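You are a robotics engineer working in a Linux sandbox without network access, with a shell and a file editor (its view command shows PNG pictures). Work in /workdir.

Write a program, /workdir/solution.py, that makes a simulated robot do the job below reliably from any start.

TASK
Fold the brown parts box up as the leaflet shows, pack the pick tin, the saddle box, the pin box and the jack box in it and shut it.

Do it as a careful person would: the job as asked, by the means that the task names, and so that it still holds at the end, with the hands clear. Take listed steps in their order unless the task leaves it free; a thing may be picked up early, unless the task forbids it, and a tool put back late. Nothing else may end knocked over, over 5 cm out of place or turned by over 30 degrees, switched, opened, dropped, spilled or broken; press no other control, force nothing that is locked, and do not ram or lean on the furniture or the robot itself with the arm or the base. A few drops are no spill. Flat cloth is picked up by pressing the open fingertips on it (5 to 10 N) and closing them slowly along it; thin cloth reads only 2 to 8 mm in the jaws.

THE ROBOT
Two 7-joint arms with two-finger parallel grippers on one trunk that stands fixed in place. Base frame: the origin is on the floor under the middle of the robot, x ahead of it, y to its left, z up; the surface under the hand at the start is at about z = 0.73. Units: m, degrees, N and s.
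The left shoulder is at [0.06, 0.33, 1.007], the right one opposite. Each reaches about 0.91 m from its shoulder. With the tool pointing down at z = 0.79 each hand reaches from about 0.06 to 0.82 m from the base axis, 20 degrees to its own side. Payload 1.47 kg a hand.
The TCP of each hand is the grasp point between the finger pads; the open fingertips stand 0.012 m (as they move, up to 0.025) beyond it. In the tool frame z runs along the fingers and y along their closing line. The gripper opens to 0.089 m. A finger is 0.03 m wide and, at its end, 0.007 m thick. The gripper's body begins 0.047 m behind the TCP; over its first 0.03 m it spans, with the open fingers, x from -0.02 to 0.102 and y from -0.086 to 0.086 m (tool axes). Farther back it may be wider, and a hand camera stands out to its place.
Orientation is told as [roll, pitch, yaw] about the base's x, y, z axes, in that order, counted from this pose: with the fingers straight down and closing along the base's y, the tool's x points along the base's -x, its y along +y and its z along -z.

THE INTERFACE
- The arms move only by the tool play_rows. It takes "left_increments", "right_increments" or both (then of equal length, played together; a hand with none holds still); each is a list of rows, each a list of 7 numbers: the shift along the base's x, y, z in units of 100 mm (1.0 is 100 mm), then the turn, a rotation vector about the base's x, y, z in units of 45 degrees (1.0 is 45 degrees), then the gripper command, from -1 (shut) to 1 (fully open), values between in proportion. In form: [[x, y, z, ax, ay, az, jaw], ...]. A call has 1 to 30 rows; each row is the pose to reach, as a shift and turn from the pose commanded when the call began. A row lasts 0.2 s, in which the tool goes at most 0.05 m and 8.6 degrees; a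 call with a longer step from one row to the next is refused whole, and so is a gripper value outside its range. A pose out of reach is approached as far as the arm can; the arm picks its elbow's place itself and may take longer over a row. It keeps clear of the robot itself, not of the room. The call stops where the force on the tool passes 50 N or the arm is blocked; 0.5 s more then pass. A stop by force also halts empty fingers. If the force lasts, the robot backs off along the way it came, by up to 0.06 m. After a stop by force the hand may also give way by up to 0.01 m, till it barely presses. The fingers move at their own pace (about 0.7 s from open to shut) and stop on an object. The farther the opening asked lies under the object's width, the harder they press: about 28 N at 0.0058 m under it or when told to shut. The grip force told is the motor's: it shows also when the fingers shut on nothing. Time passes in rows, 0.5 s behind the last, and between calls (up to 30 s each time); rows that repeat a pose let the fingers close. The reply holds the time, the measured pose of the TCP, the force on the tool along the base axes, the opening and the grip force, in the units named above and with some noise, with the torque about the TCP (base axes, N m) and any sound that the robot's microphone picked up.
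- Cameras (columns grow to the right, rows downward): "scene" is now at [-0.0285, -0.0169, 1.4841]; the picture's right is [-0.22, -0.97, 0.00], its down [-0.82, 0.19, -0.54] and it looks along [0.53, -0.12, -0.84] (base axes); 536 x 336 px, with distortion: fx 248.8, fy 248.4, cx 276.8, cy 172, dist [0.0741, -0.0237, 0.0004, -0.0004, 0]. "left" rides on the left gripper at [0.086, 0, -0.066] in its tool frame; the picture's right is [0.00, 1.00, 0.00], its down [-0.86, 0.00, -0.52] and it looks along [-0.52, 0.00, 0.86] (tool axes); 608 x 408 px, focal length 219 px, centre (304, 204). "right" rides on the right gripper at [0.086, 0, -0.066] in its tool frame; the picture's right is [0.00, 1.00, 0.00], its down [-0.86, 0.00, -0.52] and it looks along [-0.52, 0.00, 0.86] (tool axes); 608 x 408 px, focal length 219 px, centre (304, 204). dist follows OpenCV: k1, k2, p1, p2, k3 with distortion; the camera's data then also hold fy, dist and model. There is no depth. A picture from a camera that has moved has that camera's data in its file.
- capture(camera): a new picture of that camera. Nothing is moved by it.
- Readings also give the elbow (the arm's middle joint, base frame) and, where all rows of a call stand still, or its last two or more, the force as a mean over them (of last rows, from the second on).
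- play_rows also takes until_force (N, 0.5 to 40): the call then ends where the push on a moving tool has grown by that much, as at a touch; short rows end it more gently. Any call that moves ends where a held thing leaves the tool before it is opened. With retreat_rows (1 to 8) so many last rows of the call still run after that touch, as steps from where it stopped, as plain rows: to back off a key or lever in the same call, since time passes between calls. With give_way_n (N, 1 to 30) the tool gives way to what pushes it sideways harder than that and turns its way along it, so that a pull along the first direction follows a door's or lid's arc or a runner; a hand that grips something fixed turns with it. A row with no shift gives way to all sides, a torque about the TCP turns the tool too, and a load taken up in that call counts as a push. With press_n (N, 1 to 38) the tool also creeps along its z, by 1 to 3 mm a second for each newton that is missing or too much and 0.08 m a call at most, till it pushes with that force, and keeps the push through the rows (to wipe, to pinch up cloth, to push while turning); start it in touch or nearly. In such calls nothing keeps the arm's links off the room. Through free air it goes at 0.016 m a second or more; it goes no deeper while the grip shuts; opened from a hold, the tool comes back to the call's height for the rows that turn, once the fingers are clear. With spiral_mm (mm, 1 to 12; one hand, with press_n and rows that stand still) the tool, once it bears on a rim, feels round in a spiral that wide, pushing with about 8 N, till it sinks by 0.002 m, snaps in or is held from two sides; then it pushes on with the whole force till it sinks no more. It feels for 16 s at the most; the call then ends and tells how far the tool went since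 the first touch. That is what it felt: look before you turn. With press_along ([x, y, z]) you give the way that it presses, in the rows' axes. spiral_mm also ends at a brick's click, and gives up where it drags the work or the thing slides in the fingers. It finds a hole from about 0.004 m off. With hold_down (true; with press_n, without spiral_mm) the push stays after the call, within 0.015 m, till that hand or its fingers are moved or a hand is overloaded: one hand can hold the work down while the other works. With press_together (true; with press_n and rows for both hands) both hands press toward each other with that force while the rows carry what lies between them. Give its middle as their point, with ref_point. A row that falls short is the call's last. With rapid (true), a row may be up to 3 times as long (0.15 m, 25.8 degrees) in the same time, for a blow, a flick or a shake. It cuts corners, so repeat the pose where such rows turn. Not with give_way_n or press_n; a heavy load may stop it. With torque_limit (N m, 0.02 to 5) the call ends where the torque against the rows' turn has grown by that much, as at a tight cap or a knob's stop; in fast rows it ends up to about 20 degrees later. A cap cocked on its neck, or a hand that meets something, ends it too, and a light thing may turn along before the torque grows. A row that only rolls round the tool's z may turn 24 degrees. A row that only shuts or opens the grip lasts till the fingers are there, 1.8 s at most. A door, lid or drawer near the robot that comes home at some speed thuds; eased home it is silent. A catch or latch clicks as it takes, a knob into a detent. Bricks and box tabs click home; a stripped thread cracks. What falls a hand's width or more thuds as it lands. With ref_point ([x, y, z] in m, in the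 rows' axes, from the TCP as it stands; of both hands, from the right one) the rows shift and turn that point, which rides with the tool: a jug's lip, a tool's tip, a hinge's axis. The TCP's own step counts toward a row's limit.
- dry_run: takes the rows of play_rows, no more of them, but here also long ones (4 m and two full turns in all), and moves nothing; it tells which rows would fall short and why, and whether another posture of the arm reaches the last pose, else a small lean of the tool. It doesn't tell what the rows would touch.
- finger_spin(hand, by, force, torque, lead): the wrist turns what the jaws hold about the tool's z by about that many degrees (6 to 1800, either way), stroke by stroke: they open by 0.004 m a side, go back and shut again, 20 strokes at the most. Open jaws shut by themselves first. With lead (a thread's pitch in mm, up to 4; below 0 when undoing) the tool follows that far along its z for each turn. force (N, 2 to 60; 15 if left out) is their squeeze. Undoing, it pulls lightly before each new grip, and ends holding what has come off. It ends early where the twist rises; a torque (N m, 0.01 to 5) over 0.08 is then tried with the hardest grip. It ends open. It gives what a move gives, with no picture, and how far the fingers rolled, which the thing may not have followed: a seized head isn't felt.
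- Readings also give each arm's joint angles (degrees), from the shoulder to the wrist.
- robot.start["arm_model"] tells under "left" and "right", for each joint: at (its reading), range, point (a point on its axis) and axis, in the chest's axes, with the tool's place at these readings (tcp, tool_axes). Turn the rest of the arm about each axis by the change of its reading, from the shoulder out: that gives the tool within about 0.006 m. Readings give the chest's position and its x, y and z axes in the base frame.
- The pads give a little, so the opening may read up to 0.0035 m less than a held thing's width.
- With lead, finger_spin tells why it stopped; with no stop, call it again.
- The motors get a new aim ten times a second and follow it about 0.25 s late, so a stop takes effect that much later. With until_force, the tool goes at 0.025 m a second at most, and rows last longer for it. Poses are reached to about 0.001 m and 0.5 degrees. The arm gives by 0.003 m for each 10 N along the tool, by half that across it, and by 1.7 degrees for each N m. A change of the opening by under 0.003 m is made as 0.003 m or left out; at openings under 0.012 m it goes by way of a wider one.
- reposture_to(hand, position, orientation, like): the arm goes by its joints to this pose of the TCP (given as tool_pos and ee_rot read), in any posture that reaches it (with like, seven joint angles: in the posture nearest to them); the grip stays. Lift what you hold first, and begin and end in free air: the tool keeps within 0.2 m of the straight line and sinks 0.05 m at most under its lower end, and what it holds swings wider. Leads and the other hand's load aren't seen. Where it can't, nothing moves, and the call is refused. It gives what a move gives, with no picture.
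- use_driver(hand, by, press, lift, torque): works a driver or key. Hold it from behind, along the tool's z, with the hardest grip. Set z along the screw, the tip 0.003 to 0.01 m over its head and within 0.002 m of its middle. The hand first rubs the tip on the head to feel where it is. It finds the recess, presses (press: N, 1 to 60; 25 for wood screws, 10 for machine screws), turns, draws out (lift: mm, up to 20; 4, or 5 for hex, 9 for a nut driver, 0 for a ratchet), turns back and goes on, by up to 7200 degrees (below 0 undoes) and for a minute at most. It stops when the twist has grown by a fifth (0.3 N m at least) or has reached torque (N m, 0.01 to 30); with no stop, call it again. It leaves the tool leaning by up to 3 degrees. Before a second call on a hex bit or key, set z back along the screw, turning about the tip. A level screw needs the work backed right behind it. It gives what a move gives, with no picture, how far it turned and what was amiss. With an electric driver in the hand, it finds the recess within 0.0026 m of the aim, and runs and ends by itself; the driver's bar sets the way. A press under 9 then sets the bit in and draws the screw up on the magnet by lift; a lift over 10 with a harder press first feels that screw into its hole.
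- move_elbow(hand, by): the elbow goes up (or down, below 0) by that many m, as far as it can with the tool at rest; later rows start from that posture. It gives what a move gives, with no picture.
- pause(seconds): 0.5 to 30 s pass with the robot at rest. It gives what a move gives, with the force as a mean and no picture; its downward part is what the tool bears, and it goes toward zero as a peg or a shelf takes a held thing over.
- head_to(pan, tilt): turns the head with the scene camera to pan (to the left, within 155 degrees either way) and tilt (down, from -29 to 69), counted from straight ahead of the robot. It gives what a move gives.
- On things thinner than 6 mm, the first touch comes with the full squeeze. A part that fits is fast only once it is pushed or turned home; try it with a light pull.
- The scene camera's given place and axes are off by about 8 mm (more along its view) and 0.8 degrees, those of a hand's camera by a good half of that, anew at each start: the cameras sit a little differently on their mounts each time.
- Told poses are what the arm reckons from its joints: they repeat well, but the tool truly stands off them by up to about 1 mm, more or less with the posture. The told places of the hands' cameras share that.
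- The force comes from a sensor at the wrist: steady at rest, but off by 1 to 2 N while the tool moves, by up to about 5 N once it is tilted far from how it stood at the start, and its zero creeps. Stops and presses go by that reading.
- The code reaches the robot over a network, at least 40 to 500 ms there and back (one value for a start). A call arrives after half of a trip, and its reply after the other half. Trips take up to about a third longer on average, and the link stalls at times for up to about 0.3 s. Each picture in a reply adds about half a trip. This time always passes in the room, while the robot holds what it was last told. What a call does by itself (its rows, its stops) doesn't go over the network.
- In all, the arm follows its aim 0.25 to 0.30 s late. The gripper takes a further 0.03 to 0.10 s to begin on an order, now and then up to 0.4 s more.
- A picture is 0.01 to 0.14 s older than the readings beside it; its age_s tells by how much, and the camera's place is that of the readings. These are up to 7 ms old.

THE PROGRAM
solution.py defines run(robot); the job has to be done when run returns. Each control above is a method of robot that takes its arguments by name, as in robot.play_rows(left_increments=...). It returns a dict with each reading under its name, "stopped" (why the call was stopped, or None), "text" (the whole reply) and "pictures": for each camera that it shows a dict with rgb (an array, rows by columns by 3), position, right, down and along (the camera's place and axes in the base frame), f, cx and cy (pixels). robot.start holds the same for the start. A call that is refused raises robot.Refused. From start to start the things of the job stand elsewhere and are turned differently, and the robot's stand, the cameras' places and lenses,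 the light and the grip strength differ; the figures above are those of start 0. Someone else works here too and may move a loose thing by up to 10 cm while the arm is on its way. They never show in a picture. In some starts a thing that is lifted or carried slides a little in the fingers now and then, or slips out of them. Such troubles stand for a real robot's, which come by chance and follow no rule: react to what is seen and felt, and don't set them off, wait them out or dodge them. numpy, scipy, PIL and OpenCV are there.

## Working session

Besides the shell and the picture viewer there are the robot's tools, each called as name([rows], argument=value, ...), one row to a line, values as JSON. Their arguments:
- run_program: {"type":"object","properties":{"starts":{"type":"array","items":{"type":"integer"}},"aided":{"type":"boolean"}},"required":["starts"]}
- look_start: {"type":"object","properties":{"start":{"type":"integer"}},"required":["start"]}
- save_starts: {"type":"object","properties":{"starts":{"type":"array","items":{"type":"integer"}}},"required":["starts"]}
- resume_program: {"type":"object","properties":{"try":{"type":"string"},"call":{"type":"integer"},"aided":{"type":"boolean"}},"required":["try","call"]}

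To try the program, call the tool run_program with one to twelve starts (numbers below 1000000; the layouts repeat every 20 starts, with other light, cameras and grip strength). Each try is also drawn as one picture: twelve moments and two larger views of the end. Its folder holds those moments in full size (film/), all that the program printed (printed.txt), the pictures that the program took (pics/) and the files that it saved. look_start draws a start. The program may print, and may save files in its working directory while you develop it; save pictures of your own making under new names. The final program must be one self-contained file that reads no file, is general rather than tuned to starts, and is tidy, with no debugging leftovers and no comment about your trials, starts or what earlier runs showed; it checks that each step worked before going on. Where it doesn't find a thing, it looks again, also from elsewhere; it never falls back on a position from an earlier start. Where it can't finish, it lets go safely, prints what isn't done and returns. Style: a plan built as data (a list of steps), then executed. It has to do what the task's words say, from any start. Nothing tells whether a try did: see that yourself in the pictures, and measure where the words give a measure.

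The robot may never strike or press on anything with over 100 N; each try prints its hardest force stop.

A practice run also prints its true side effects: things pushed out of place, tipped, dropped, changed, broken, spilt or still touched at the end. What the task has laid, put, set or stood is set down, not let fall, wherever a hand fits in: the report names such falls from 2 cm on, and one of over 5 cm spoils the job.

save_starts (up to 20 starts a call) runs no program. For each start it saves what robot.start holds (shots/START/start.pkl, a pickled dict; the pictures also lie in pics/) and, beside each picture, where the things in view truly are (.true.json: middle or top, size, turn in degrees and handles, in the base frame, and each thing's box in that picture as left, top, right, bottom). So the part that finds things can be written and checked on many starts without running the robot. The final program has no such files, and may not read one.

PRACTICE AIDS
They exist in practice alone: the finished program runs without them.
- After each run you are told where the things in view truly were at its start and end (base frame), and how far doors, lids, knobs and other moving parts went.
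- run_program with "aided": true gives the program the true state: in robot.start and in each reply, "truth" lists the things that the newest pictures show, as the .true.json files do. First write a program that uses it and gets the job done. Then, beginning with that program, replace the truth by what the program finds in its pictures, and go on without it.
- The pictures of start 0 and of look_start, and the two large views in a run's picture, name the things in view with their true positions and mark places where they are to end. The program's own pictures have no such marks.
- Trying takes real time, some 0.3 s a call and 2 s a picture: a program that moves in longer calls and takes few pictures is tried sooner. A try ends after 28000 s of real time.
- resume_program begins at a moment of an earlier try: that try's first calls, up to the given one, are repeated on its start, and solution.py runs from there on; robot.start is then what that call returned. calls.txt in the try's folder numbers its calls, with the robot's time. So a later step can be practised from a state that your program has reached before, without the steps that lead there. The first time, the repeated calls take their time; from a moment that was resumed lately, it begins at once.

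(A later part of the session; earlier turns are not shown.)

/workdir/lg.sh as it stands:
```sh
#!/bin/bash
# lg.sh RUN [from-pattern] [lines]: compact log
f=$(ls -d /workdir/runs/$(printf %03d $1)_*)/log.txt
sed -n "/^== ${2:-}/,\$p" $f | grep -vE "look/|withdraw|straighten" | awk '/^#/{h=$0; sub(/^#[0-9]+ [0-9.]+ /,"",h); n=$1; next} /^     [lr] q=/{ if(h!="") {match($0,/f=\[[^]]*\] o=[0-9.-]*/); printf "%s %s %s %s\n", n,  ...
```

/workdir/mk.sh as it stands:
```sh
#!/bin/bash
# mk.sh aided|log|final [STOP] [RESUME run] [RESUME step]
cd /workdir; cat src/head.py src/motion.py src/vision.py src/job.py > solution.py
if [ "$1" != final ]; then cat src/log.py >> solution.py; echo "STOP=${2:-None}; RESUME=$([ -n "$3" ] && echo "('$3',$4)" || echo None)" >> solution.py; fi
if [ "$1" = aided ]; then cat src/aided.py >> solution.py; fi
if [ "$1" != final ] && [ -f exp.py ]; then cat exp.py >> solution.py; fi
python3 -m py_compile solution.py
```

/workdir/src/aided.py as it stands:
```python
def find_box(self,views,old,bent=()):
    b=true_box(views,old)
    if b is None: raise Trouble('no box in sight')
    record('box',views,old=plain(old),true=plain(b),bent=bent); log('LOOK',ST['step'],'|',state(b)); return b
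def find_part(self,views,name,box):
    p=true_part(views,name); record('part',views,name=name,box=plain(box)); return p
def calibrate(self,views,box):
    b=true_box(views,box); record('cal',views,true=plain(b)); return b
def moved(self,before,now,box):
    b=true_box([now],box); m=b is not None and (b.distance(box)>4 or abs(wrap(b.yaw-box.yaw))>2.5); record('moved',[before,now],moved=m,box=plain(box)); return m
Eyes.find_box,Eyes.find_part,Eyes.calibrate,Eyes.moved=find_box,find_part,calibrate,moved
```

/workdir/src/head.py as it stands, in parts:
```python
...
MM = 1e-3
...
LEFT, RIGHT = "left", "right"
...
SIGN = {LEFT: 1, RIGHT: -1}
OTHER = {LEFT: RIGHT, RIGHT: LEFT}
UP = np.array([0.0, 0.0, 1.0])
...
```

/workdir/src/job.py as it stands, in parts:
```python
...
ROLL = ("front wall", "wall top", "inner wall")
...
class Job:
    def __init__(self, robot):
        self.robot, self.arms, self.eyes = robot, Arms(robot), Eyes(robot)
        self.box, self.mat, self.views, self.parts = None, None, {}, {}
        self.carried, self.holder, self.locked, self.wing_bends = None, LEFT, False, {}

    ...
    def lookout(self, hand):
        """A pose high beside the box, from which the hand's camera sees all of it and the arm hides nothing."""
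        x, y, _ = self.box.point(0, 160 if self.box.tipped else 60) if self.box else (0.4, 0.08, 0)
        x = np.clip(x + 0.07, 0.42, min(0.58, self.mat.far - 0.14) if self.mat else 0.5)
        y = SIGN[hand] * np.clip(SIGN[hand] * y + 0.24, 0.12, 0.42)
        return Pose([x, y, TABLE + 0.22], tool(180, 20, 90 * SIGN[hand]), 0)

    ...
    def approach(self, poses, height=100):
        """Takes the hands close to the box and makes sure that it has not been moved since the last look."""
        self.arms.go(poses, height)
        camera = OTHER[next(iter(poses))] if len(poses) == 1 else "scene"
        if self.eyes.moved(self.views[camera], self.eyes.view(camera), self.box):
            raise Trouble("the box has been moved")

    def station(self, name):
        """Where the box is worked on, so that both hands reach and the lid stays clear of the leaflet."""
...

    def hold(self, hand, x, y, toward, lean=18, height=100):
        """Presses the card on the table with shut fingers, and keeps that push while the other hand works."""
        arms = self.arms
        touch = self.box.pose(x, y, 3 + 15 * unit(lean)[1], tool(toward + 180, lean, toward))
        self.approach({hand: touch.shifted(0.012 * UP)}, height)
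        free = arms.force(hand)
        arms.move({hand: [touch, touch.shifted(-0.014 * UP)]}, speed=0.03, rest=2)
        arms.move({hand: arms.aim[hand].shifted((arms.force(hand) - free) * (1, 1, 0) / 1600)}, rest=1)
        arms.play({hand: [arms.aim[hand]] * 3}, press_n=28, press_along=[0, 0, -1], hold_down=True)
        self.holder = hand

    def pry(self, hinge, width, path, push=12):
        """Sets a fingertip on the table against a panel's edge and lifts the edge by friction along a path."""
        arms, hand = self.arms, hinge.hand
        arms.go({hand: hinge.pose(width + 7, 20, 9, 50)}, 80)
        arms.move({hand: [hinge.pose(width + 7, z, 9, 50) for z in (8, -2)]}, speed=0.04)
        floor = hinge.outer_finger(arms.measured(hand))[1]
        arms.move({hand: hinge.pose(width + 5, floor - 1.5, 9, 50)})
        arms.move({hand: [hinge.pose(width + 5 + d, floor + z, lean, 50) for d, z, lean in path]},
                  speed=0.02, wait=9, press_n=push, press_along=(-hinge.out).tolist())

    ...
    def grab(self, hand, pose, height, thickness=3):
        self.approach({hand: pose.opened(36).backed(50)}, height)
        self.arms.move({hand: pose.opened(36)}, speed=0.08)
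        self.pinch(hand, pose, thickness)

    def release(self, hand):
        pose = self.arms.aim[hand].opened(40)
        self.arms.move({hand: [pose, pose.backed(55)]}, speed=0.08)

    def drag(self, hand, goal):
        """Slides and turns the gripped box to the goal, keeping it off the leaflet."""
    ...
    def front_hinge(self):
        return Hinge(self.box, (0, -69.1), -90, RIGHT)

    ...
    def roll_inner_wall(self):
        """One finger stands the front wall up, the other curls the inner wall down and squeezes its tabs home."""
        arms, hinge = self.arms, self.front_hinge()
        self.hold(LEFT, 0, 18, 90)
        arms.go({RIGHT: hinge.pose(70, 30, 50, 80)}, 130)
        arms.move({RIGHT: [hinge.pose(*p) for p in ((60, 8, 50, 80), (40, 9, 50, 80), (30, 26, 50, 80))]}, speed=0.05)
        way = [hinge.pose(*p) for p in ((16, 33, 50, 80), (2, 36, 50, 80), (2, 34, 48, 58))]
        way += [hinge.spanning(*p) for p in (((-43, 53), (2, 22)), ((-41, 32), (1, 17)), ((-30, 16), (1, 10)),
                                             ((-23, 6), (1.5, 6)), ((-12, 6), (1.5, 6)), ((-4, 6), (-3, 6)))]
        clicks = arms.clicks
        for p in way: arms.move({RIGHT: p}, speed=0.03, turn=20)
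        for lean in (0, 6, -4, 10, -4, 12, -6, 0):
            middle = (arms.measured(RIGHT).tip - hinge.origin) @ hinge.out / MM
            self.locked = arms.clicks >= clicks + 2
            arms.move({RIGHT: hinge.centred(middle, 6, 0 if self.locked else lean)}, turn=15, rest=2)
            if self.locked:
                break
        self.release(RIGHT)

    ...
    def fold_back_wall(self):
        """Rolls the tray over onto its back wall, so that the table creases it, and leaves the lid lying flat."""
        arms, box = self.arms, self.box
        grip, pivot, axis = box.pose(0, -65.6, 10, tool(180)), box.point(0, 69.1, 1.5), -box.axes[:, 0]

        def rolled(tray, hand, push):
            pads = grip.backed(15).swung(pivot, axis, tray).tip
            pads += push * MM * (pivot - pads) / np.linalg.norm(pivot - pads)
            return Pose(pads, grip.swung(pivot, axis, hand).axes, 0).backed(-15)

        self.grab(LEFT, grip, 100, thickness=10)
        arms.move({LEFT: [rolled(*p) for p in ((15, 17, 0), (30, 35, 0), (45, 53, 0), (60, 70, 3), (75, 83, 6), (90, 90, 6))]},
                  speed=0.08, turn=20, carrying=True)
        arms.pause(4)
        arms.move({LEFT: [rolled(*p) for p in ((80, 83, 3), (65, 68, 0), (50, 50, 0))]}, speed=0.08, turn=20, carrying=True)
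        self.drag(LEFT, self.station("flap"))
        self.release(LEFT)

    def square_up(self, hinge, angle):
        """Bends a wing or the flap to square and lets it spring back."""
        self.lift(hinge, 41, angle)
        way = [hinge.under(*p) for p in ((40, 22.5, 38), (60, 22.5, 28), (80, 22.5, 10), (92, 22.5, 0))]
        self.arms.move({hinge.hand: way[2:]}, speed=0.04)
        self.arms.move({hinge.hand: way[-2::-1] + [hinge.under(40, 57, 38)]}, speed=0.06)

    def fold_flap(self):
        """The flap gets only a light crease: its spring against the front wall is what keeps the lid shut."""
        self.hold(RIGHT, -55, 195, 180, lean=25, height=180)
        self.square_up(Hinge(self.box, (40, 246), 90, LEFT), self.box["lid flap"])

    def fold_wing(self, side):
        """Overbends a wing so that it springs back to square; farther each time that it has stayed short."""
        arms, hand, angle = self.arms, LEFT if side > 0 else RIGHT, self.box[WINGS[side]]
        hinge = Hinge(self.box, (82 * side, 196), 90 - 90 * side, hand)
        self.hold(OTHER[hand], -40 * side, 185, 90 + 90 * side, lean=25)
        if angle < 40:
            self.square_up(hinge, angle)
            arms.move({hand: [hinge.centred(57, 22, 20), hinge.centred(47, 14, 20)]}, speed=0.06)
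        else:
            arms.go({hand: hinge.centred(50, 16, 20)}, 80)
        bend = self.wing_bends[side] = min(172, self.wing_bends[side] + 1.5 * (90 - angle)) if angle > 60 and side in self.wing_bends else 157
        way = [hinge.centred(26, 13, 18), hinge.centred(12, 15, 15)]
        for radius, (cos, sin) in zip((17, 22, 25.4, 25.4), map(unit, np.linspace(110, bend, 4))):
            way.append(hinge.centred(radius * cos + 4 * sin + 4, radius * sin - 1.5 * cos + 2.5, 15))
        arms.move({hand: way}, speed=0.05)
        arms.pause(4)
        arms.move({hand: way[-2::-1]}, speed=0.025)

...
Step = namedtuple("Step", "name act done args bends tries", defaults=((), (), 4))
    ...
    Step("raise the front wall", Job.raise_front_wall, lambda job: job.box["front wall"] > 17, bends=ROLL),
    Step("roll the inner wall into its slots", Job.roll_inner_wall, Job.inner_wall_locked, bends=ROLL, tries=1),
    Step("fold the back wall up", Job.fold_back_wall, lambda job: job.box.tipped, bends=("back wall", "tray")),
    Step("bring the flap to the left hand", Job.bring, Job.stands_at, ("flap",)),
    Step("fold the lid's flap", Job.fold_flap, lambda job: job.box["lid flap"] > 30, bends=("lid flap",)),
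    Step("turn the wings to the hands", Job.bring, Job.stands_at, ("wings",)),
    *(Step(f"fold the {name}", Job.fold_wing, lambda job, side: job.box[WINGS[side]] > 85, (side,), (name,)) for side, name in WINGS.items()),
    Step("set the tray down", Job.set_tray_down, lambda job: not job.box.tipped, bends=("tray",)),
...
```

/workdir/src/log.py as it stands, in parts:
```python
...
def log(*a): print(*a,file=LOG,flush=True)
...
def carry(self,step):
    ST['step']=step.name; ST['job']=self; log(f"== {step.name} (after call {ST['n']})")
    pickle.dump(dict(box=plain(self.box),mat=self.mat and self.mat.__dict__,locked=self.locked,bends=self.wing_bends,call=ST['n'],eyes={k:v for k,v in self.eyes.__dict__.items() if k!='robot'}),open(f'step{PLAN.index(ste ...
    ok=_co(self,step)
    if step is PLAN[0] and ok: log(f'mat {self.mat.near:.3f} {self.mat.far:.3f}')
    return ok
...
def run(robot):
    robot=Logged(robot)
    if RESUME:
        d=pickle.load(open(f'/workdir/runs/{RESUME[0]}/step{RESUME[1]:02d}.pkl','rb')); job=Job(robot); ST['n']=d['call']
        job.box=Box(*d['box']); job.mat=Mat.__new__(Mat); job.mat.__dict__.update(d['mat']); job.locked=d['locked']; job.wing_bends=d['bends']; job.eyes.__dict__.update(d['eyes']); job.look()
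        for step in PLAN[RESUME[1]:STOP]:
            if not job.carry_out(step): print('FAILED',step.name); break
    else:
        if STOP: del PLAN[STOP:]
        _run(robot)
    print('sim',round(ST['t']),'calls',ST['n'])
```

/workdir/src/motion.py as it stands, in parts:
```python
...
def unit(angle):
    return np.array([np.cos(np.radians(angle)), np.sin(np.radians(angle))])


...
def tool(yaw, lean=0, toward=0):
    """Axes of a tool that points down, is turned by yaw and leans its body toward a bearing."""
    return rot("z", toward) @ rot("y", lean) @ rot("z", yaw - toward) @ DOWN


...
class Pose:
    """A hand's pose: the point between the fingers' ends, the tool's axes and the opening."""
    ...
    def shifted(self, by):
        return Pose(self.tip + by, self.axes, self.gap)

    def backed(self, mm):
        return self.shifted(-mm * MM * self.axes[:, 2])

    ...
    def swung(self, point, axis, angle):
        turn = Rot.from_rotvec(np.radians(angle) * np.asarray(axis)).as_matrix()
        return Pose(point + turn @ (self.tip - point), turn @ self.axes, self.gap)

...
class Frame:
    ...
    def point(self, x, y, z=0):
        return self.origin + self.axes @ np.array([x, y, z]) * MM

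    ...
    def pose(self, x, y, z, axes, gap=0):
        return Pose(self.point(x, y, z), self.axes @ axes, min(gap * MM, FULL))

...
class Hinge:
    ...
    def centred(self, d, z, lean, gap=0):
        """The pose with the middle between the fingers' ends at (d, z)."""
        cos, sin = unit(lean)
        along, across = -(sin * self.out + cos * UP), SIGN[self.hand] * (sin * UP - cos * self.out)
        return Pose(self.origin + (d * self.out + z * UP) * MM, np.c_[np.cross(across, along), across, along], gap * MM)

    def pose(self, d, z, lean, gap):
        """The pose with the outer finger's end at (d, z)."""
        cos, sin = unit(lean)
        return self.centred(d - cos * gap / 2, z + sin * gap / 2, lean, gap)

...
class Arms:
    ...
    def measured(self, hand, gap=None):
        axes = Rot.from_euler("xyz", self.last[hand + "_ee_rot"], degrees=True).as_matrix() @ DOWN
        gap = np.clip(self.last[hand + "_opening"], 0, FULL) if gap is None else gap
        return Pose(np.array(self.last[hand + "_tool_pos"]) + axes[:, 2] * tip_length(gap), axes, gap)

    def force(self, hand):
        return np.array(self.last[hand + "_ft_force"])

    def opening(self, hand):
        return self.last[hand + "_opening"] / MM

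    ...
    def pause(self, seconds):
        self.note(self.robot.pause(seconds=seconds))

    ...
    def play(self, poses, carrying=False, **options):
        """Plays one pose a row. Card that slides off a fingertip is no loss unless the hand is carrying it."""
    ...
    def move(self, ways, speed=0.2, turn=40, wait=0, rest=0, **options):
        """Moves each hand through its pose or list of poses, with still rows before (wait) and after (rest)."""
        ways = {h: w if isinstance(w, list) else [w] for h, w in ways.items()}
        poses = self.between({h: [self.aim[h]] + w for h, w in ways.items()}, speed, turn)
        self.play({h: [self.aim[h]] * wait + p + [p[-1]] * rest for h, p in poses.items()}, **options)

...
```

```bash
cd /workdir && ./lg.sh 72 lift 300 | grep -E "^==|LOOK" | head -8;  ./lg.sh 72 roll 170 | grep -v hold
```

```text
== lift the inner wall's end (after call 187)
LOOK lift the inner wall's end | (445,20,-1) WT=12
== bend the wall top (after call 203)
LOOK bend the wall top | (442,22,-1) FW=8 WT=29 IW=8
== crease the wall top (after call 221)
LOOK crease the wall top | (440,24,-1) WT=57
== raise the front wall (after call 237)
LOOK raise the front wall | (438,25,-1) LS=79 FW=30 WT=53 RS=80
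== roll the inner wall into its slots (after call 254)
#260 roll_inner_wall/go    r f=[0.8, 1.9, 2.0] o=80.2
#261 roll_inner_wall    r f=[0.3, 1.0, 0.9] o=80.9
     T FW=40 [440, 25, 731, -1.0, 0]
#262 roll_inner_wall    r f=[0.2, -2.0, 1.8] o=81.3
     T LS=78 RS=78 LFE=82 RFE=82 FW=62 [440, 25, 731, -1.0, 0]
#263 roll_inner_wall    r f=[1.1, -2.7, 2.3] o=81.3
     T LFE=89 RFE=89 FW=81 [440, 25, 731, -1.0, 0]
#264 roll_inner_wall    r f=[1.2, -0.5, 3.5] o=58.5
     T LFE=95 RFE=95 FW=86 [440, 25, 731, -1.0, 0]
#265 roll_inner_wall    r f=[0.8, 0.3, 3.1] o=54.1
     T LS=87 RS=87 FW=88 WT=78 IW=13 [440, 25, 731, -1.0, 0]
#266 roll_inner_wall    r f=[-0.9, -2.3, 5.7] o=44.9
     T LS=90 RS=90 LFE=90 RFE=90 WT=97 IW=19 [440, 25, 731, -1.0, 0]
#267 roll_inner_wall    r f=[-1.2, -5.2, 9.8] o=29.6
     T IW=49 [440, 25, 731, -1.0, 0]
#268 roll_inner_wall  stopped in row 3 (right hand): the held thing left th r f=[1.0, 0.1, 0.5] o=24.8
     T IW=62 [440, 25, 731, -1.0, 0]
#269 roll_inner_wall    r f=[-1.6, -3.2, 6.6] o=25.2
#270 roll_inner_wall    r f=[1.9, 2.5, 5.5] o=21.1
     T WT=87 IW=77 [440, 25, 731, -1.0, 0]
#271 roll_inner_wall    r f=[1.7, 3.1, 5.4] o=20.4
     T WT=84 IW=81 [440, 25, 731, -1.0, 0]
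#272 roll_inner_wall    r f=[-2.1, -5.3, 9.9] o=19.0
     T WT=80 IW=87 [440, 25, 731, -1.0, 0]
#273 roll_inner_wall    r f=[-2.9, -7.2, 10.5] o=12.9
     T WT=70 IW=105 [440, 25, 731, -1.0, 0]
#274 roll_inner_wall    r f=[-2.1, -7.4, 7.9] o=10.9
     T WT=77 [440, 25, 731, -1.0, 0]
#275 roll_inner_wall    r f=[1.9, 6.7, 6.3] o=14.3
#276 roll_inner_wall    r f=[1.1, -7.7, 2.1] o=10.5
     HEARD ['heard: click, click'] play_rows
     T WT=81 IW=100 [440, 25, 731, -1.0, 0]
#277 roll_inner_wall    r f=[1.7, -0.5, 1.7] o=9.2
#278 roll_inner_wall/release    r f=[0.2, -1.8, 0.4] o=40.1
LOOK roll the inner wall into its slots | (437,27,-1) LS=90 LFE=90 FW=90 WT=81 IW=98 RS=90 RFE=90
== fold the back wall up (after call 285)
#286 fold_back_wall/grab/approach/go    l f=[0.4, 0.6, 0.3] o=36.4
#288 fold_back_wall/grab    l f=[0.3, 0.3, -0.1] o=36.4
#289 fold_back_wall/grab/pinch    l f=[0.6, 0.0, 1.0] o=9.2
#290 fold_back_wall    l f=[-1.0, 3.5, 24.2] o=18.0
     T LS=88 RS=88 LBE=88 RBE=88 WT=71 IW=109 BW=78 LID=8 [439, 112, 799, -1.0, 78]
#291 <module>/fold_back_wall/pause ['seconds']   l f=[-1.6, 3.8, 25.4] o=17.7
#292 fold_back_wall    l f=[-0.2, 0.4, 0.6] o=9.2
     T LBE=86 RBE=86 BW=48 [436, 54, 785, -1.0, 49]
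#293 fold_back_wall/drag    l f=[0.5, 0.8, 0.2] o=9.2
#294 fold_back_wall/release    l f=[0.4, 0.4, 0.2] o=40.5
     T LBE=84 RBE=84 WT=76 IW=103 BW=35 [449, -44, 771, 0.0, 35]
LOOK fold the back wall up | (450,-57,0) LBE=84 WT=76 IW=103 BW=35 LID=7 TR=35 RBE=84
== bring the flap to the left hand (after call 300)
== fold the lid's flap (after call 300)
     T LID=5 [449, -40, 780, 0.0, 40]
#306 square_up/lift/pry/go    l f=[0.2, 0.1, 0.2] o=50.3
#307 fold_flap/square_up/lift/pry    l f=[-2.8, 1.4, 5.9] o=50.7
#308 fold_flap/square_up/lift/pry    l f=[-2.0, 1.9, 5.5] o=50.7
#309 fold_flap/square_up/lift/pry ['press_n', 'press_along']   l f=[-1.0, 9.5, 7.5] o=51.7
     T FL=51 [446, -42, 780, -1.0, 40]
#310 fold_flap/square_up/lift    l f=[0.3, 0.3, 0.1] o=39.4
     T FL=22 [446, -42, 780, -1.0, 40]
#311 fold_flap/square_up/lift    l f=[-1.1, 1.4, 3.3] o=29.9
#312 fold_flap/square_up/lift    l f=[1.4, 1.7, -1.3] o=27.5
     T FL=36 [445, -42, 780, -1.0, 40]
#313 fold_flap/square_up/lift    l f=[-0.1, 5.1, -2.3] o=24.5
     T FL=61 [445, -42, 780, -1.0, 39]
#314 fold_flap/square_up    l f=[0.9, 5.6, -2.4] o=24.5
     T FL=97 [445, -42, 780, -1.0, 39]
#315 fold_flap/square_up    l f=[0.3, 0.4, 0.2] o=23.5
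     T FL=48 [445, -42, 780, -1.0, 39]
     T IW=101 [444, -59, 731, -1.0, 0]
LOOK fold the lid's flap | (444,-59,-1) TR=0 FL=48
== turn the wings to the hands (after call 322)
#323 bring/grab/approach/go  stopped in row 16 (left hand): the force on th l f=[2.1, 1.4, 0.4] o=36.4
     T LID=7 [444, -59, 731, -1.0, 0]
#324 let_go  stopped in row 5 (right hand): the force on the tool passed it l f=[-1.2, -0.9, -2.6] o=36.4
#325 let_go    l f=[4.8, -1.7, -29.3] o=36.4
LOOK turn the wings to the hands | (444,-59,-2) 
#332 bring/grab/approach/go    l f=[0.4, 0.1, 0.0] o=36.0
#334 bring/grab    l f=[0.5, 0.2, 0.1] o=36.0
#335 bring/grab/pinch    l f=[0.6, -0.2, 1.5] o=2.7
#336 bring/drag    l f=[0.6, 0.0, 2.8] o=2.7
#337 bring/release    l f=[0.6, -0.1, 0.0] o=40.1
LOOK turn the wings to the hands | (581,-9,78) WT=79 IW=100
== fold the left lid wing (after call 342)
     T BW=31 [571, -7, 767, 78.0, 31]
     T LID=5 [567, -6, 776, 78.0, 36]
#348 square_up/lift/pry/go    r f=[-0.1, 0.9, 0.6] o=50.3
#349 fold_wing/square_up/lift/pry    r f=[-0.9, -0.2, 5.7] o=50.7
#350 fold_wing/square_up/lift/pry    r f=[-0.7, -2.3, 6.4] o=51.3
#351 fold_wing/square_up/lift/pry ['press_n', 'press_along']   r f=[-0.6, -2.4, 0.8] o=51.3
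     T LW=54 [567, -6, 776, 78.0, 36]
#352 fold_wing/square_up/lift    r f=[0.9, 2.0, 1.3] o=40.1
     T LW=24 [567, -6, 776, 78.0, 36]
#353 fold_wing/square_up/lift    r f=[1.0, 2.3, 1.4] o=29.6
#354 fold_wing/square_up/lift    r f=[1.4, 0.3, 0.3] o=27.2
     T LW=39 [567, -6, 776, 78.0, 36]
#355 fold_wing/square_up/lift    r f=[0.8, -1.8, -0.7] o=24.8
     T LW=61 [567, -6, 776, 78.0, 36]
#356 fold_wing/square_up    r f=[-0.3, -3.9, -2.0] o=24.8
     T LW=93 [567, -6, 776, 78.0, 36]
#357 fold_wing/square_up    r f=[0.9, 2.1, 1.7] o=24.1
     T LW=47 [567, -6, 776, 78.0, 36]
#358 fold_wing    r f=[0.4, 0.6, 0.8] o=0.0
#359 fold_wing    r f=[0.6, -1.7, 2.8] o=0.0
     T LW=149 [567, -6, 776, 78.0, 36]
#360 <module>/fold_wing/pause ['seconds']   l f=[0.3, 0.3, 27.3] o=0.0
#361 fold_wing    r f=[0.4, 0.9, 0.8] o=0.0
     T LW=87 [567, -6, 776, 78.0, 36]
LOOK fold the left lid wing | (580,-9,78) BW=30 LW=87
== fold the right lid wing (after call 367)
#373 square_up/lift/pry/go    l f=[0.4, 0.1, 0.0] o=49.6
#374 fold_wing/square_up/lift/pry    l f=[-1.0, 1.8, 6.3] o=50.0
#375 fold_wing/square_up/lift/pry    l f=[0.0, 2.1, 4.2] o=50.0
#376 fold_wing/square_up/lift/pry ['press_n', 'press_along']   l f=[-1.4, 10.5, 5.7] o=50.7
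     T RW=50 [567, -6, 774, 78.0, 34]
#377 fold_wing/square_up/lift    l f=[0.3, 0.3, 0.0] o=40.1
     T RW=22 [567, -6, 774, 78.0, 34]
#378 fold_wing/square_up/lift    l f=[1.1, -0.6, 1.4] o=29.9
#379 fold_wing/square_up/lift    l f=[1.1, 2.3, -0.3] o=27.5
     T RW=36 [567, -6, 774, 78.0, 34]
#380 fold_wing/square_up/lift    l f=[2.1, 6.1, -1.6] o=24.5
     T RW=61 [567, -6, 774, 78.0, 34]
#381 fold_wing/square_up    l f=[3.3, 5.0, -2.1] o=24.5
     T RW=100 [567, -6, 774, 78.0, 34]
#382 fold_wing/square_up    l f=[0.5, 0.2, 0.0] o=23.5
     T RW=50 [567, -6, 774, 78.0, 34]
#383 fold_wing    l f=[0.4, 0.3, 0.0] o=0.0
#384 fold_wing    l f=[1.0, 3.1, 2.2] o=0.0
     T RW=157 [567, -6, 774, 78.0, 34]
#385 <module>/fold_wing/pause ['seconds']   l f=[0.7, 2.8, 1.9] o=0.0
#386 fold_wing    l f=[0.4, 0.2, 0.2] o=0.0
     T RW=91 [567, -6, 774, 78.0, 34]
LOOK fold the right lid wing | (579,-9,78) RW=91
== set the tray down (after call 391)
== bring the tray to the parts (after call 391)
#392 bring/grab/approach/go    l f=[0.3, 0.0, 0.1] o=36.4
#394 bring/grab    l f=[0.7, -0.1, 0.2] o=36.4
#395 bring/grab/pinch    l f=[0.2, 0.6, 2.7] o=3.1
#396 bring/drag    l f=[0.7, 0.8, 2.8] o=2.7
#397 bring/release    l f=[0.1, 0.2, -0.3] o=40.1
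LOOK bring the tray to the parts | (449,-32,0) 
== pack the saddle box (after call 401)
#402 pack/pick_up/go    r f=[-0.2, 0.0, 0.3] o=78.5
#404 pack/pick_up    r f=[0.1, -0.1, 0.5] o=72.4
#405 pack/pick_up    r f=[0.1, 0.3, -0.4] o=58.1
#406 pack/go    r f=[0.0, 0.3, -0.3] o=58.1
#408 pack    r f=[0.4, 0.1, -0.7] o=58.1
#409 pack/put_down    r f=[-0.1, 0.2, 0.0] o=58.1
#410 pack/put_down    r f=[0.1, 0.3, -0.2] o=58.1
#411 pack/put_down    r f=[-0.1, 0.4, 0.1] o=63.9
#412 pack/put_down    r f=[0.3, 0.2, -0.2] o=63.9
LOOK pack the saddle box | (449,-32,0) 
== pack the pin box (after call 417)
#418 pack/pick_up/go    r f=[0.1, 0.1, 0.6] o=72.1
#420 pack/pick_up    r f=[-0.3, 0.1, 0.0] o=64.9
```

View /workdir/runs/072_start1/film.png

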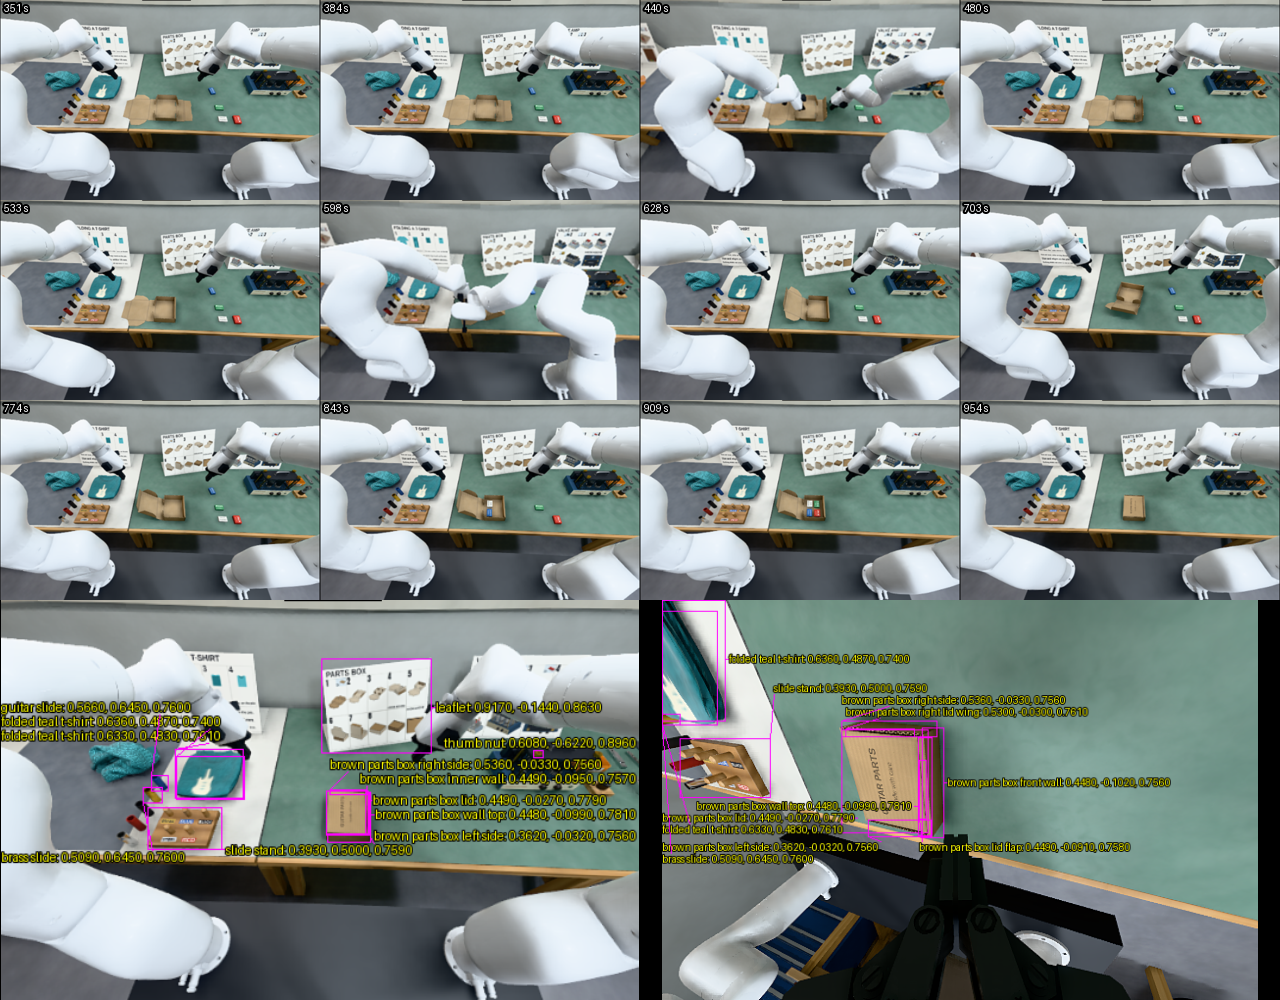

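```bash
cd /workdir && ./lg.sh 72 "pack the pin" 170 | grep -v hold | cut -c1-130; sed -n '/^#315/,/^#326/p' runs/072_start1/log.txt | cut -c1-190
```

```text
== pack the pin box (after call 417)
#418 pack/pick_up/go    r f=[0.1, 0.1, 0.6] o=72.1
#420 pack/pick_up    r f=[-0.3, 0.1, 0.0] o=64.9
#421 pack/pick_up    r f=[0.0, 0.2, 0.0] o=51.3
#422 pack/go    r f=[0.1, 0.0, 0.3] o=50.3
#424 pack  stopped in row 1 (right hand): the held thing left the tool; the r f=[-0.2, 0.0, 0.2] o=44.5
#425 let_go    r f=[0.5, 0.3, -0.3] o=44.5
LOOK pack the pin box | (449,-32,0) 
#431 pack/pick_up/go    r f=[0.3, 0.4, 0.4] o=72.4
#433 pack/pick_up    r f=[0.3, 0.2, 0.2] o=65.6
#434 pack/pick_up    r f=[0.4, 0.3, 0.2] o=51.3
#435 pack/go    r f=[-0.1, -0.1, -0.3] o=51.3
#437 pack    r f=[-0.2, 0.5, 0.1] o=51.3
#438 pack/put_down    r f=[-0.1, 0.3, 0.3] o=51.3
#439 pack/put_down    r f=[0.0, 0.2, 0.0] o=51.3
#440 pack/put_down    r f=[-0.1, 0.1, 0.4] o=58.1
#441 pack/put_down    r f=[0.0, 0.5, -0.2] o=58.1
LOOK pack the pin box | (449,-32,0) 
== pack the pick tin (after call 446)
#447 pack/pick_up/go    r f=[-0.2, 0.5, 0.6] o=75.5
#449 pack/pick_up    r f=[-0.5, 0.4, 0.1] o=69.7
#450 pack/pick_up    r f=[0.2, 0.3, 0.0] o=56.1
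#451 pack/go    r f=[0.2, 0.2, -0.2] o=56.1
#453 pack    r f=[0.0, 0.0, 0.1] o=56.1
#454 pack/put_down    r f=[0.1, 0.1, -0.1] o=56.1
#455 pack/put_down    r f=[0.1, 0.4, 0.1] o=56.1
#456 pack/put_down    r f=[0.0, 0.3, 0.6] o=61.9
#457 pack/put_down    r f=[-0.1, 0.1, 0.3] o=61.9
LOOK pack the pick tin | (449,-32,0) 
== pack the jack box (after call 462)
#463 pack/pick_up/go    r f=[0.1, 0.2, 0.4] o=74.1
#465 pack/pick_up    r f=[-0.1, 0.4, 0.6] o=68.0
#466 pack/pick_up    r f=[-0.3, 0.2, -0.2] o=54.1
#467 pack/go  stopped in row 5 (right hand): the held thing left the tool;  r f=[0.0, 0.1, 0.1] o=45.9
#468 let_go    r f=[0.0, 0.4, 0.0] o=45.9
LOOK pack the jack box | (449,-32,0) 
#474 pack/pick_up/go    r f=[0.5, 0.0, 0.7] o=74.1
#476 pack/pick_up    r f=[0.0, 0.4, 0.1] o=69.7
#477 pack/pick_up    r f=[-0.3, 0.4, 0.1] o=54.1
#478 pack/go    r f=[0.0, 0.1, -0.1] o=54.1
#480 pack    r f=[0.4, 0.0, 0.1] o=54.1
#481 pack/put_down    r f=[0.6, 0.4, -0.1] o=54.1
#482 pack/put_down    r f=[0.3, -0.1, 0.3] o=54.1
#483 pack/put_down    r f=[0.0, 0.3, 0.5] o=59.8
#484 pack/put_down    r f=[0.1, -0.1, 0.4] o=59.8
LOOK pack the jack box | (449,-32,0) 
== shut the lid (after call 488)
#489 shut_lid/approach/go    l f=[0.4, 0.1, 0.1] o=0.0
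#491 shut_lid    r f=[-3.2, 0.9, 12.2] o=0.0
     HEARD ['heard: click, click'] play_rows
     T WT=81 IW=98 [449, -32, 731, 0.0, 0]
#492 shut_lid    l f=[0.4, 0.1, -0.1] o=0.0
     T LID=8 [449, -32, 731, 0.0, 0]
#493 shut_lid    l f=[0.4, 1.8, 1.2] o=0.0
     T LBE=90 RBE=90 BW=90 LID=47 [449, -32, 731, 0.0, 0]
#494 shut_lid    l f=[-0.3, 0.5, 1.7] o=76.8
#495 shut_lid    r f=[0.9, 1.8, 2.2] o=0.0
#496 shut_lid    l f=[0.1, 2.9, -0.7] o=76.8
     T BW=86 LID=60 FL=101 [449, -31, 731, 0.0, 0]
#497 shut_lid    l f=[-0.3, 2.4, -0.2] o=76.8
     T BW=89 LID=68 FL=106 [450, -30, 731, 0.0, 0]
#498 shut_lid    l f=[-0.5, 2.7, 3.0] o=76.5
     T BW=90 LID=74 FL=103 [450, -30, 731, 0.0, 0]
#499 shut_lid    r f=[0.7, 2.2, 1.9] o=0.0
     T FL=98 [449, -31, 731, 0.0, 0]
#500 shut_lid    l f=[0.6, 0.8, 1.3] o=76.2
     T LID=82 FL=95 [449, -32, 731, 0.0, 0]
#501 shut_lid    l f=[-0.6, 0.5, 2.5] o=76.2
     T LID=86 FL=93 [449, -33, 731, 0.0, 0]
#502 shut_lid    l f=[0.1, 0.0, 2.7] o=76.2
     T LID=91 FL=89 [449, -33, 731, 0.0, 0]
#503 <module>/shut_lid/pause ['seconds']   l f=[0.4, -0.3, 1.9] o=76.2
#504 shut_lid    l f=[0.3, -0.1, -0.2] o=75.5
LOOK shut the lid | (449,-33,-0) LBE=90 BW=89 LID=92 RBE=90 FL=88
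#315 600.8 fold_flap/square_up   
     l q=[-40, 21, 38, 134, 43, 40, -39] p=[487.9, 233.8, 791.7] f=[0.3, 0.4, 0.2] o=23.5 
     T FL=48 [445, -42, 780, -1.0, 39]
#316 602.3 look/withdraw   
     l q=[-41, 12, 39, 134, 44, 48, -36] p=[488.9, 233.3, 840.9] f=[0.1, 0.2, 0.0] o=23.5 
     r q=[61, 27, -1, 116, -43, 32, -84] p=[380.4, 132.4, 790.5] f=[0.8, 1.5, -0.1] o=0.0 
#317 609.1 look/withdraw/go   
     l q=[-45, 1, 34, 116, 20, 69, -20] p=[519.4, 351.2, 973.1] f=[0.2, 0.2, 0.0] o=0.0 
     r q=[30, 1, -16, 117, 23, 59, 2] p=[520.4, -146.2, 972.1] f=[-0.3, 1.1, 0.3] o=0.0 
     T IW=101 [444, -59, 731, -1.0, 0]
#318 610.8 <module>/look/straighten ['hand', 'position', 'orientation', 'like']  
     l q=[-45, 1, 34, 116, 20, 69, -20] p=[520.5, 351.1, 972.0] f=[0.3, 0.2, 0.2] o=0.0 
#319 612.1 <module>/look/straighten ['hand', 'position', 'orientation', 'like']  
     r q=[30, 1, -16, 117, 23, 59, 2] p=[520.3, -144.8, 973.0] f=[0.4, 0.7, 0.6] o=0.0 
LOOK fold the lid's flap | (444,-59,-1) TR=0 FL=48
== turn the wings to the hands (after call 322)
#323 617.3 bring/grab/approach/go  stopped in row 16 (left hand): the force on the tool passed its limit at 50 N (the readings are from after the stop) (hand on the other arm); the commanded
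     l q=[0, 40, 48, 91, -27, 57, -37] p=[539.7, -60.0, 874.0] f=[2.1, 1.4, 0.4] o=36.4 {'stops so far': '1, the hardest at 50 N'}
     T LID=7 [444, -59, 731, -1.0, 0]
#324 619.5 let_go  stopped in row 5 (right hand): the force on the tool passed its limit at 50 N (the readings are from after the stop) (hand on the other arm); the commanded pose is now the
     l q=[2, 37, 48, 85, -26, 68, -37] p=[542.3, -50.0, 924.6] f=[-1.2, -0.9, -2.6] o=36.4 {'stops so far': '2, the hardest at 50 N'}
#325 621.3 let_go   
     l q=[6, 37, 46, 78, -27, 78, -36] p=[541.1, -39.4, 954.0] f=[4.8, -1.7, -29.3] o=36.4 {'stops so far': '2, the hardest at 50 N'}
#326 624.5 look/withdraw/go   
```

```bash
cd /workdir
python3 - <<'E'
s=open('src/job.py').read()
s=s.replace('''        x, y, _ = self.box.point(0, 160 if self.box.tipped else 60) if self.box else (0.4, 0.08, 0)
        x = np.clip(x + 0.07, 0.42, min(0.58, self.mat.far - 0.14) if self.mat else 0.5)
        y = SIGN[hand] * np.clip(SIGN[hand] * y + 0.24, 0.12, 0.42)
''','''        points = np.array([(0.4, 0.08, 0)])
        if self.box:
            points = np.array([self.box.point(0, y) for y in ((0, 160) if self.box["back wall"] > 20 else (40,))])
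        x = np.clip(points[:, 0].mean() + 0.07, 0.42, min(0.58, self.mat.far - 0.14) if self.mat else 0.5)
        y = SIGN[hand] * np.clip((SIGN[hand] * points[:, 1]).max() + 0.24, 0.12, 0.42)
''')
a=s.index('    def hold(self'); b=s.index('    def pry(self')
s=s[:a]+'''    def hold(self, hand, x, y, toward, lean=18, height=100, raised=0):
        """Presses the card on the table with shut fingers, and keeps that push while the other hand works.

        A lid that is raised by some angle is pushed down first; the tray then tips up behind it.
        """
        arms, box = self.arms, self.box
        touch = box.pose(x, y, 3 + 15 * unit(lean)[1], tool(toward + 180, lean, toward))
        angles = np.linspace(raised + 14, 8, 5) if raised > 10 else [0]
        way = [Pose(touch.swung(box.point(0, 69.1), box.axes[:, 0], a).tip + 0.012 * UP, touch.axes, 0) for a in angles]
        self.approach({hand: way[0]}, height)
        if raised > 10:
            arms.move({hand: way}, speed=0.06)
        free = arms.force(hand)
        arms.move({hand: [touch, touch.shifted(-0.014 * UP)]}, speed=0.03, rest=2)
        arms.move({hand: arms.aim[hand].shifted((arms.force(hand) - free) * (1, 1, 0) / 1600)}, rest=1)
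        arms.play({hand: [arms.aim[hand]] * 3}, press_n=28, press_along=[0, 0, -1], hold_down=True)
        self.holder = hand

    def hold_lid(self, hand, x, y, toward):
        box = self.box
        self.hold(hand, x, y, toward, lean=25, height=190, raised=box["back wall"] + box["lid"] - box["tray"])

'''+s[b:]
s=s.replace("self.hold(RIGHT, -55, 195, 180, lean=25, height=180)","self.hold_lid(RIGHT, -55, 195, 180)")
s=s.replace("self.hold(OTHER[hand], -40 * side, 185, 90 + 90 * side, lean=25)","self.hold_lid(OTHER[hand], -40 * side, 185, 90 + 90 * side)")
a=s.index('        self.grab(LEFT, grip, 100, thickness=10)'); b=s.index('        self.drag(LEFT, self.station("flap"))')
s=s[:a]+'''        self.grab(LEFT, grip, 100, thickness=10)
        way = [rolled(*p) for p in ((15, 17, 0), (30, 35, 0), (45, 53, 0), (60, 70, 0), (72, 82, 0), (82, 87, 2), (92, 90, 3), (100, 90, 1))]
        for p in way: arms.move({LEFT: p}, speed=0.08, turn=20, carrying=True)
        arms.pause(4)
        for p in [rolled(*p) for p in ((85, 83, 0), (68, 68, 0), (50, 50, 0))]: arms.move({LEFT: p}, speed=0.08, turn=20, carrying=True)
'''+s[b:]
s=s.replace("box.pose(0, -65.6, 10, tool(180))","box.pose(0, -65.6, 7, tool(180))")
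open('src/job.py','w').write(s)
E
./mk.sh aided 17 072_start1 16
```

```text
(no output)
```

resume_program(try="072_start1", call=285, aided=true)

```text
start 1: the program ran to its end; ended at 581 s after 29 calls; force stops 0; side effects: none; picture: runs/073_start1/film.png
truly, at the start (base frame, m): brown parts box middle [0.481, 0.037, 0.732], turned -60.0 degrees; pick tin middle [0.571, -0.25, 0.738], turned -93.0 degrees; brown parts box inside top [0.483, 0.038, 0.733], turned -60.0 degrees; saddle box middle [0.619, -0.321, 0.738], turned -168.0 degrees; pin box middle [0.548, -0.131, 0.738], turned 57.0 degrees; jack box middle [0.715, -0.15, 0.739], turned 170.0 degrees; brown parts box left side middle [0.425, 0.133, 0.732], turned to -0.0 degrees (shut 90.0, open 0.0); brown parts box left back ear middle [0.506, 0.18, 0.732], turned to -0.0 degrees (shut 90.0, open 0.0); thumb nut middle [0.608, -0.622, 0.896], turned -90.0 degrees; brown parts box left front ear middle [0.343, 0.085, 0.732], turned to -0.0 degrees (shut 90.0, open 0.0); brown parts box back wall middle [0.562, 0.084, 0.732], turned to -0.1 degrees (shut 90.0, open 0.0); brown parts box front wall middle [0.4, -0.01, 0.732], turned to -0.0 degrees (shut 90.0, open 0.0); thumb nut middle [0.664, -0.622, 0.896], turned -90.0 degrees; brown parts box wall top middle [0.376, -0.025, 0.732], turned to 0.0 degrees (shut 90.0, open 0.0); brown parts box left lid wing middle [0.59, 0.217, 0.731], turned to 0.0 degrees (shut 90.0, open 0.0); brown parts box inner wall middle [0.353, -0.038, 0.732], turned to 0.0 degrees (shut 90.0, open 0.0)
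truly, at the end (base frame, m): brown parts box middle [0.45, -0.042, 0.778], turned 0.0 degrees; pick tin middle [0.471, -0.344, 0.738], turned -90.0 degrees; brown parts box inside top [0.45, -0.039, 0.778], turned 0.0 degrees; saddle box middle [0.619, -0.321, 0.738], turned -168.0 degrees; pin box middle [0.381, -0.346, 0.738], turned 90.0 degrees; jack box middle [0.381, -0.435, 0.739], turned 180.0 degrees; brown parts box lid flap middle [0.451, 0.206, 0.745], turned to -0.0 degrees (shut 90.0, open 0.0); brown parts box front wall middle [0.45, -0.077, 0.842], turned to 89.5 degrees (shut 90.0, open 0.0); brown parts box inner wall middle [0.45, -0.071, 0.839], turned to 99.9 degrees (shut 90.0, open 0.0); brown parts box wall top middle [0.45, -0.058, 0.859], turned to 79.1 degrees (shut 90.0, open 0.0); brown parts box right lid wing middle [0.551, 0.125, 0.738], turned to 0.6 degrees (shut 90.0, open 0.0); brown parts box lid middle [0.45, 0.123, 0.737], turned to 5.3 degrees (shut 90.0, open 0.0); brown parts box right back ear middle [0.51, 0.025, 0.751], turned to 85.0 degrees (shut 90.0, open 0.0); brown parts box right side middle [0.537, -0.025, 0.796], turned to 88.8 degrees (shut 90.0, open 0.0); brown parts box left lid wing middle [0.35, 0.126, 0.738], turned to 0.7 degrees (shut 90.0, open 0.0); brown parts box back wall middle [0.45, 0.034, 0.731], turned to 42.0 degrees (shut 90.0, open 0.0)
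truly, parts that move: brown parts box left side turns from 90 (shut) to 0 (open) degrees: -0 at the start, -0 to 90.1 on the way, 88.8 at the end; brown parts box left back ear turns from 90 (shut) to 0 (open) degrees: -0 at the start, -0 to 90.4 on the way, 85 at the end; brown parts box left front ear turns from 90 (shut) to 0 (open) degrees: -0 at the start, -0 to 94.8 on the way, 89.6 at the end; brown parts box back wall turns from 90 (shut) to 0 (open) degrees: -0.1 at the start, -0.1 to 90.6 on the way, 42 at the end; brown parts box front wall turns from 90 (shut) to 0 (open) degrees: -0 at the start, -0 to 90.5 on the way, 89.5 at the end; brown parts box wall top turns from 90 (shut) to 0 (open) degrees: 0 at the start, 0 to 102.4 on the way, 79.1 at the end; brown parts box left lid wing turns from 90 (shut) to 0 (open) degrees: 0 at the start, 0 to 0.7 on the way, 0.7 at the end; brown parts box inner wall turns from 90 (shut) to 0 (open) degrees: 0 at the start, -1.5 to 105 on the way, 99.9 at the end
sim 580 calls 314
```

```bash
cd /workdir && head -12 runs/073_start1/log.txt | grep -E "T |LOOK"; ./lg.sh 73 "fold the back" 60
```

```text
     T RS=90 LFE=90 RFE=90 FW=90 WT=81 IW=98 [437, 27, 731, -1.0, 0]
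     T RBE=75 [437, 27, 731, -1.0, 0]
LOOK  | (437,27,-1) LS=90 LFE=90 LBE=77 FW=90 WT=81 IW=98 RS=90 RFE=90 RBE=75
== fold the back wall up (after call 291)
#292 fold_back_wall/grab/approach/go    l f=[0.3, -0.3, 0.0] o=36.4
     T LS=90 LBE=77 [437, 27, 731, -1.0, 0]
#294 fold_back_wall/grab    l f=[0.2, 0.2, -0.1] o=36.4
#295 fold_back_wall/grab/pinch    l f=[-0.4, 0.6, 2.3] o=9.2
#296 fold_back_wall    l f=[0.8, -0.4, 3.7] o=9.5
     T BW=11 LID=3 [437, 30, 751, -1.0, 14]
#297 fold_back_wall    l f=[-0.2, -0.9, 7.9] o=12.2
     T BW=17 LID=10 [438, 39, 772, -1.0, 27]
#298 fold_back_wall    l f=[0.1, -2.1, 11.4] o=17.3
     T BW=20 LID=18 [438, 55, 788, -1.0, 38]
#299 fold_back_wall    l f=[0.3, 1.9, 3.2] o=13.6
     T LBE=87 RBE=87 WT=79 IW=102 BW=61 LID=5 [438, 60, 793, -1.0, 62]
#300 fold_back_wall    l f=[0.2, 1.7, 3.8] o=9.5
     T LBE=89 RBE=89 BW=80 [437, 66, 800, -2.0, 80]
#301 fold_back_wall    l f=[-0.5, 0.6, 4.7] o=9.2
     T BW=87 [437, 81, 800, -2.0, 87]
#302 fold_back_wall    l f=[1.4, -1.7, 7.5] o=9.2
     T BW=90 [437, 98, 801, -2.0, 91]
#303 fold_back_wall    l f=[0.4, -4.1, 14.7] o=9.2
#304 <module>/fold_back_wall/pause ['seconds']   l f=[0.2, -3.8, 14.4] o=9.2
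#305 fold_back_wall    l f=[0.4, 1.2, 1.7] o=9.2
     T BW=82 [438, 95, 800, -2.0, 82]
#306 fold_back_wall    l f=[-0.1, 0.7, 1.1] o=9.2
     T BW=66 [438, 72, 796, -2.0, 67]
#307 fold_back_wall    l f=[0.3, 0.7, 0.1] o=9.2
     T LBE=86 RBE=86 BW=49 [438, 53, 785, -2.0, 50]
#308 fold_back_wall/drag    l f=[0.1, 0.6, -0.1] o=9.2
#309 fold_back_wall/release    l f=[0.2, 0.3, 0.1] o=40.5
     T IW=100 BW=42 [450, -42, 778, 0.0, 42]
LOOK fold the back wall up | (449,-59,-0) LBE=85 BW=42 LID=5 TR=42 RBE=85
```

```bash
cd /workdir && python3 - <<'E'
s=open('src/job.py').read()
a=s.index('        clicks = arms.clicks\n'); b=s.index('    def square_up')
s=s[:a]+'''        arms.clicks = 0
        arms.move({RIGHT: way}, speed=0.03, turn=20)
        for lean in (7, 9, 11, 12):
            for rock in (lean, -5):
                middle = (arms.measured(RIGHT).tip - hinge.origin) @ hinge.out / MM
                arms.move({RIGHT: hinge.centred(middle, 7, rock)}, turn=15, rest=2)
            if arms.opening(RIGHT) < 11.5:
                break
        arms.move({RIGHT: hinge.centred(middle, 7, 0)}, turn=15, rest=2)
        self.release(RIGHT)

    def press_tabs_home(self):
        arms, hinge = self.arms, self.front_hinge()
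        self.approach({RIGHT: hinge.centred(-4, 66, 10)})
        arms.move({RIGHT: [hinge.centred(-4, z, 10) for z in (58, 46)]}, speed=0.03, rest=3)
        self.pressed = True

    def fold_back_wall(self):
        """Rolls the tray over onto its back wall, so that the table creases it, and leaves the lid lying flat."""
        arms, box = self.arms, self.box
        grip, pivot, axis = box.pose(0, -65.6, 7, tool(180)), box.point(0, 69.1, 1.5), -box.axes[:, 0]

        def rolled(tray, hand, rise):
            pads = grip.backed(15).swung(pivot, axis, tray).tip + rise * MM * UP
            return Pose(pads, grip.swung(pivot, axis, hand).axes, 0).backed(-15)

        self.grab(LEFT, grip, 100, thickness=10)
        way = [rolled(*p) for p in ((15, 17, 8), (30, 35, 20), (45, 53, 26), (62, 72, 22), (76, 85, 8), (86, 90, -2), (96, 90, -2))]
        for p in way: arms.move({LEFT: p}, speed=0.08, turn=20, carrying=True)
        arms.pause(5)
        arms.move({LEFT: [rolled(*p) for p in ((85, 83, 0), (68, 68, 0), (50, 50, 0))]}, speed=0.08, turn=20, carrying=True)
        self.drag(LEFT, self.station("flap"))
        self.release(LEFT)

'''+s[b:]
s=s.replace("self.carried, self.holder, self.locked, self.wing_bends = None, LEFT, False, {}","self.carried, self.holder, self.pressed, self.wing_bends = None, LEFT, False, {}")
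s=s.replace('''Job.inner_wall_locked, bends=ROLL, tries=1),''','''lambda job: job.box["front wall"] > 78, bends=ROLL, tries=3),
    Step("press the tabs home", Job.press_tabs_home, lambda job: job.box["front wall"] > 78 and (job.arms.clicks > 1 or job.pressed),
         bends=ROLL, tries=2),''')
s=s.replace("(1.5, 6)), ((-12, 6), (1.5, 6)), ((-4, 6), (-3, 6)))]","(1.5, 7)), ((-12, 7), (1.5, 7)), ((-4, 7), (-3, 7)))]").replace("((-23, 6), (1.5, 7))","((-23, 7), (1.5, 7))")
s=s.replace('lambda job: job.box.tipped, bends=("back wall", "tray"))','lambda job: job.box["back wall"] > 25, bends=("back wall", "tray"))')
s=s.replace('> 30, bends=("lid flap",))','> 30, bends=("lid flap", "tray"))').replace('Job.stands_at, ("wings",))','Job.stands_at, ("wings",), ("tray",))').replace('Job.stands_at, ("flap",))','Job.stands_at, ("flap",), ("tray",))').replace("> 85, (side,), (name,))",'> 85, (side,), (name, "tray"))')
open('src/job.py','w').write(s)
s=open('src/log.py').read()
s=s.replace("locked=self.locked,","locked=self.pressed,clicks=self.arms.clicks,").replace("job.locked=d['locked'];","job.pressed=d['locked']; job.arms.clicks=d.get('clicks',0);")
open('src/log.py','w').write(s)
E
grep -n "locked" src/job.py; ./mk.sh aided; cat > st.sh <<'E'
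#!/bin/bash
# st.sh RUN...: one line per look
for n in "$@"; do d=$(ls -d /workdir/runs/$(printf %03d $n)_*); echo "--- $d"; grep -E "^LOOK|HEARD|stopped in|out of reach" $d/log.txt | grep -v "held thing left" | sed -E 's/^LOOK //; s/the //g; s/stopped in row//' | cut -c1-${W:-110}; cat $d/printed.txt | cut -c1-150; done
E
chmod +x st.sh
```

```text
(no output)
```

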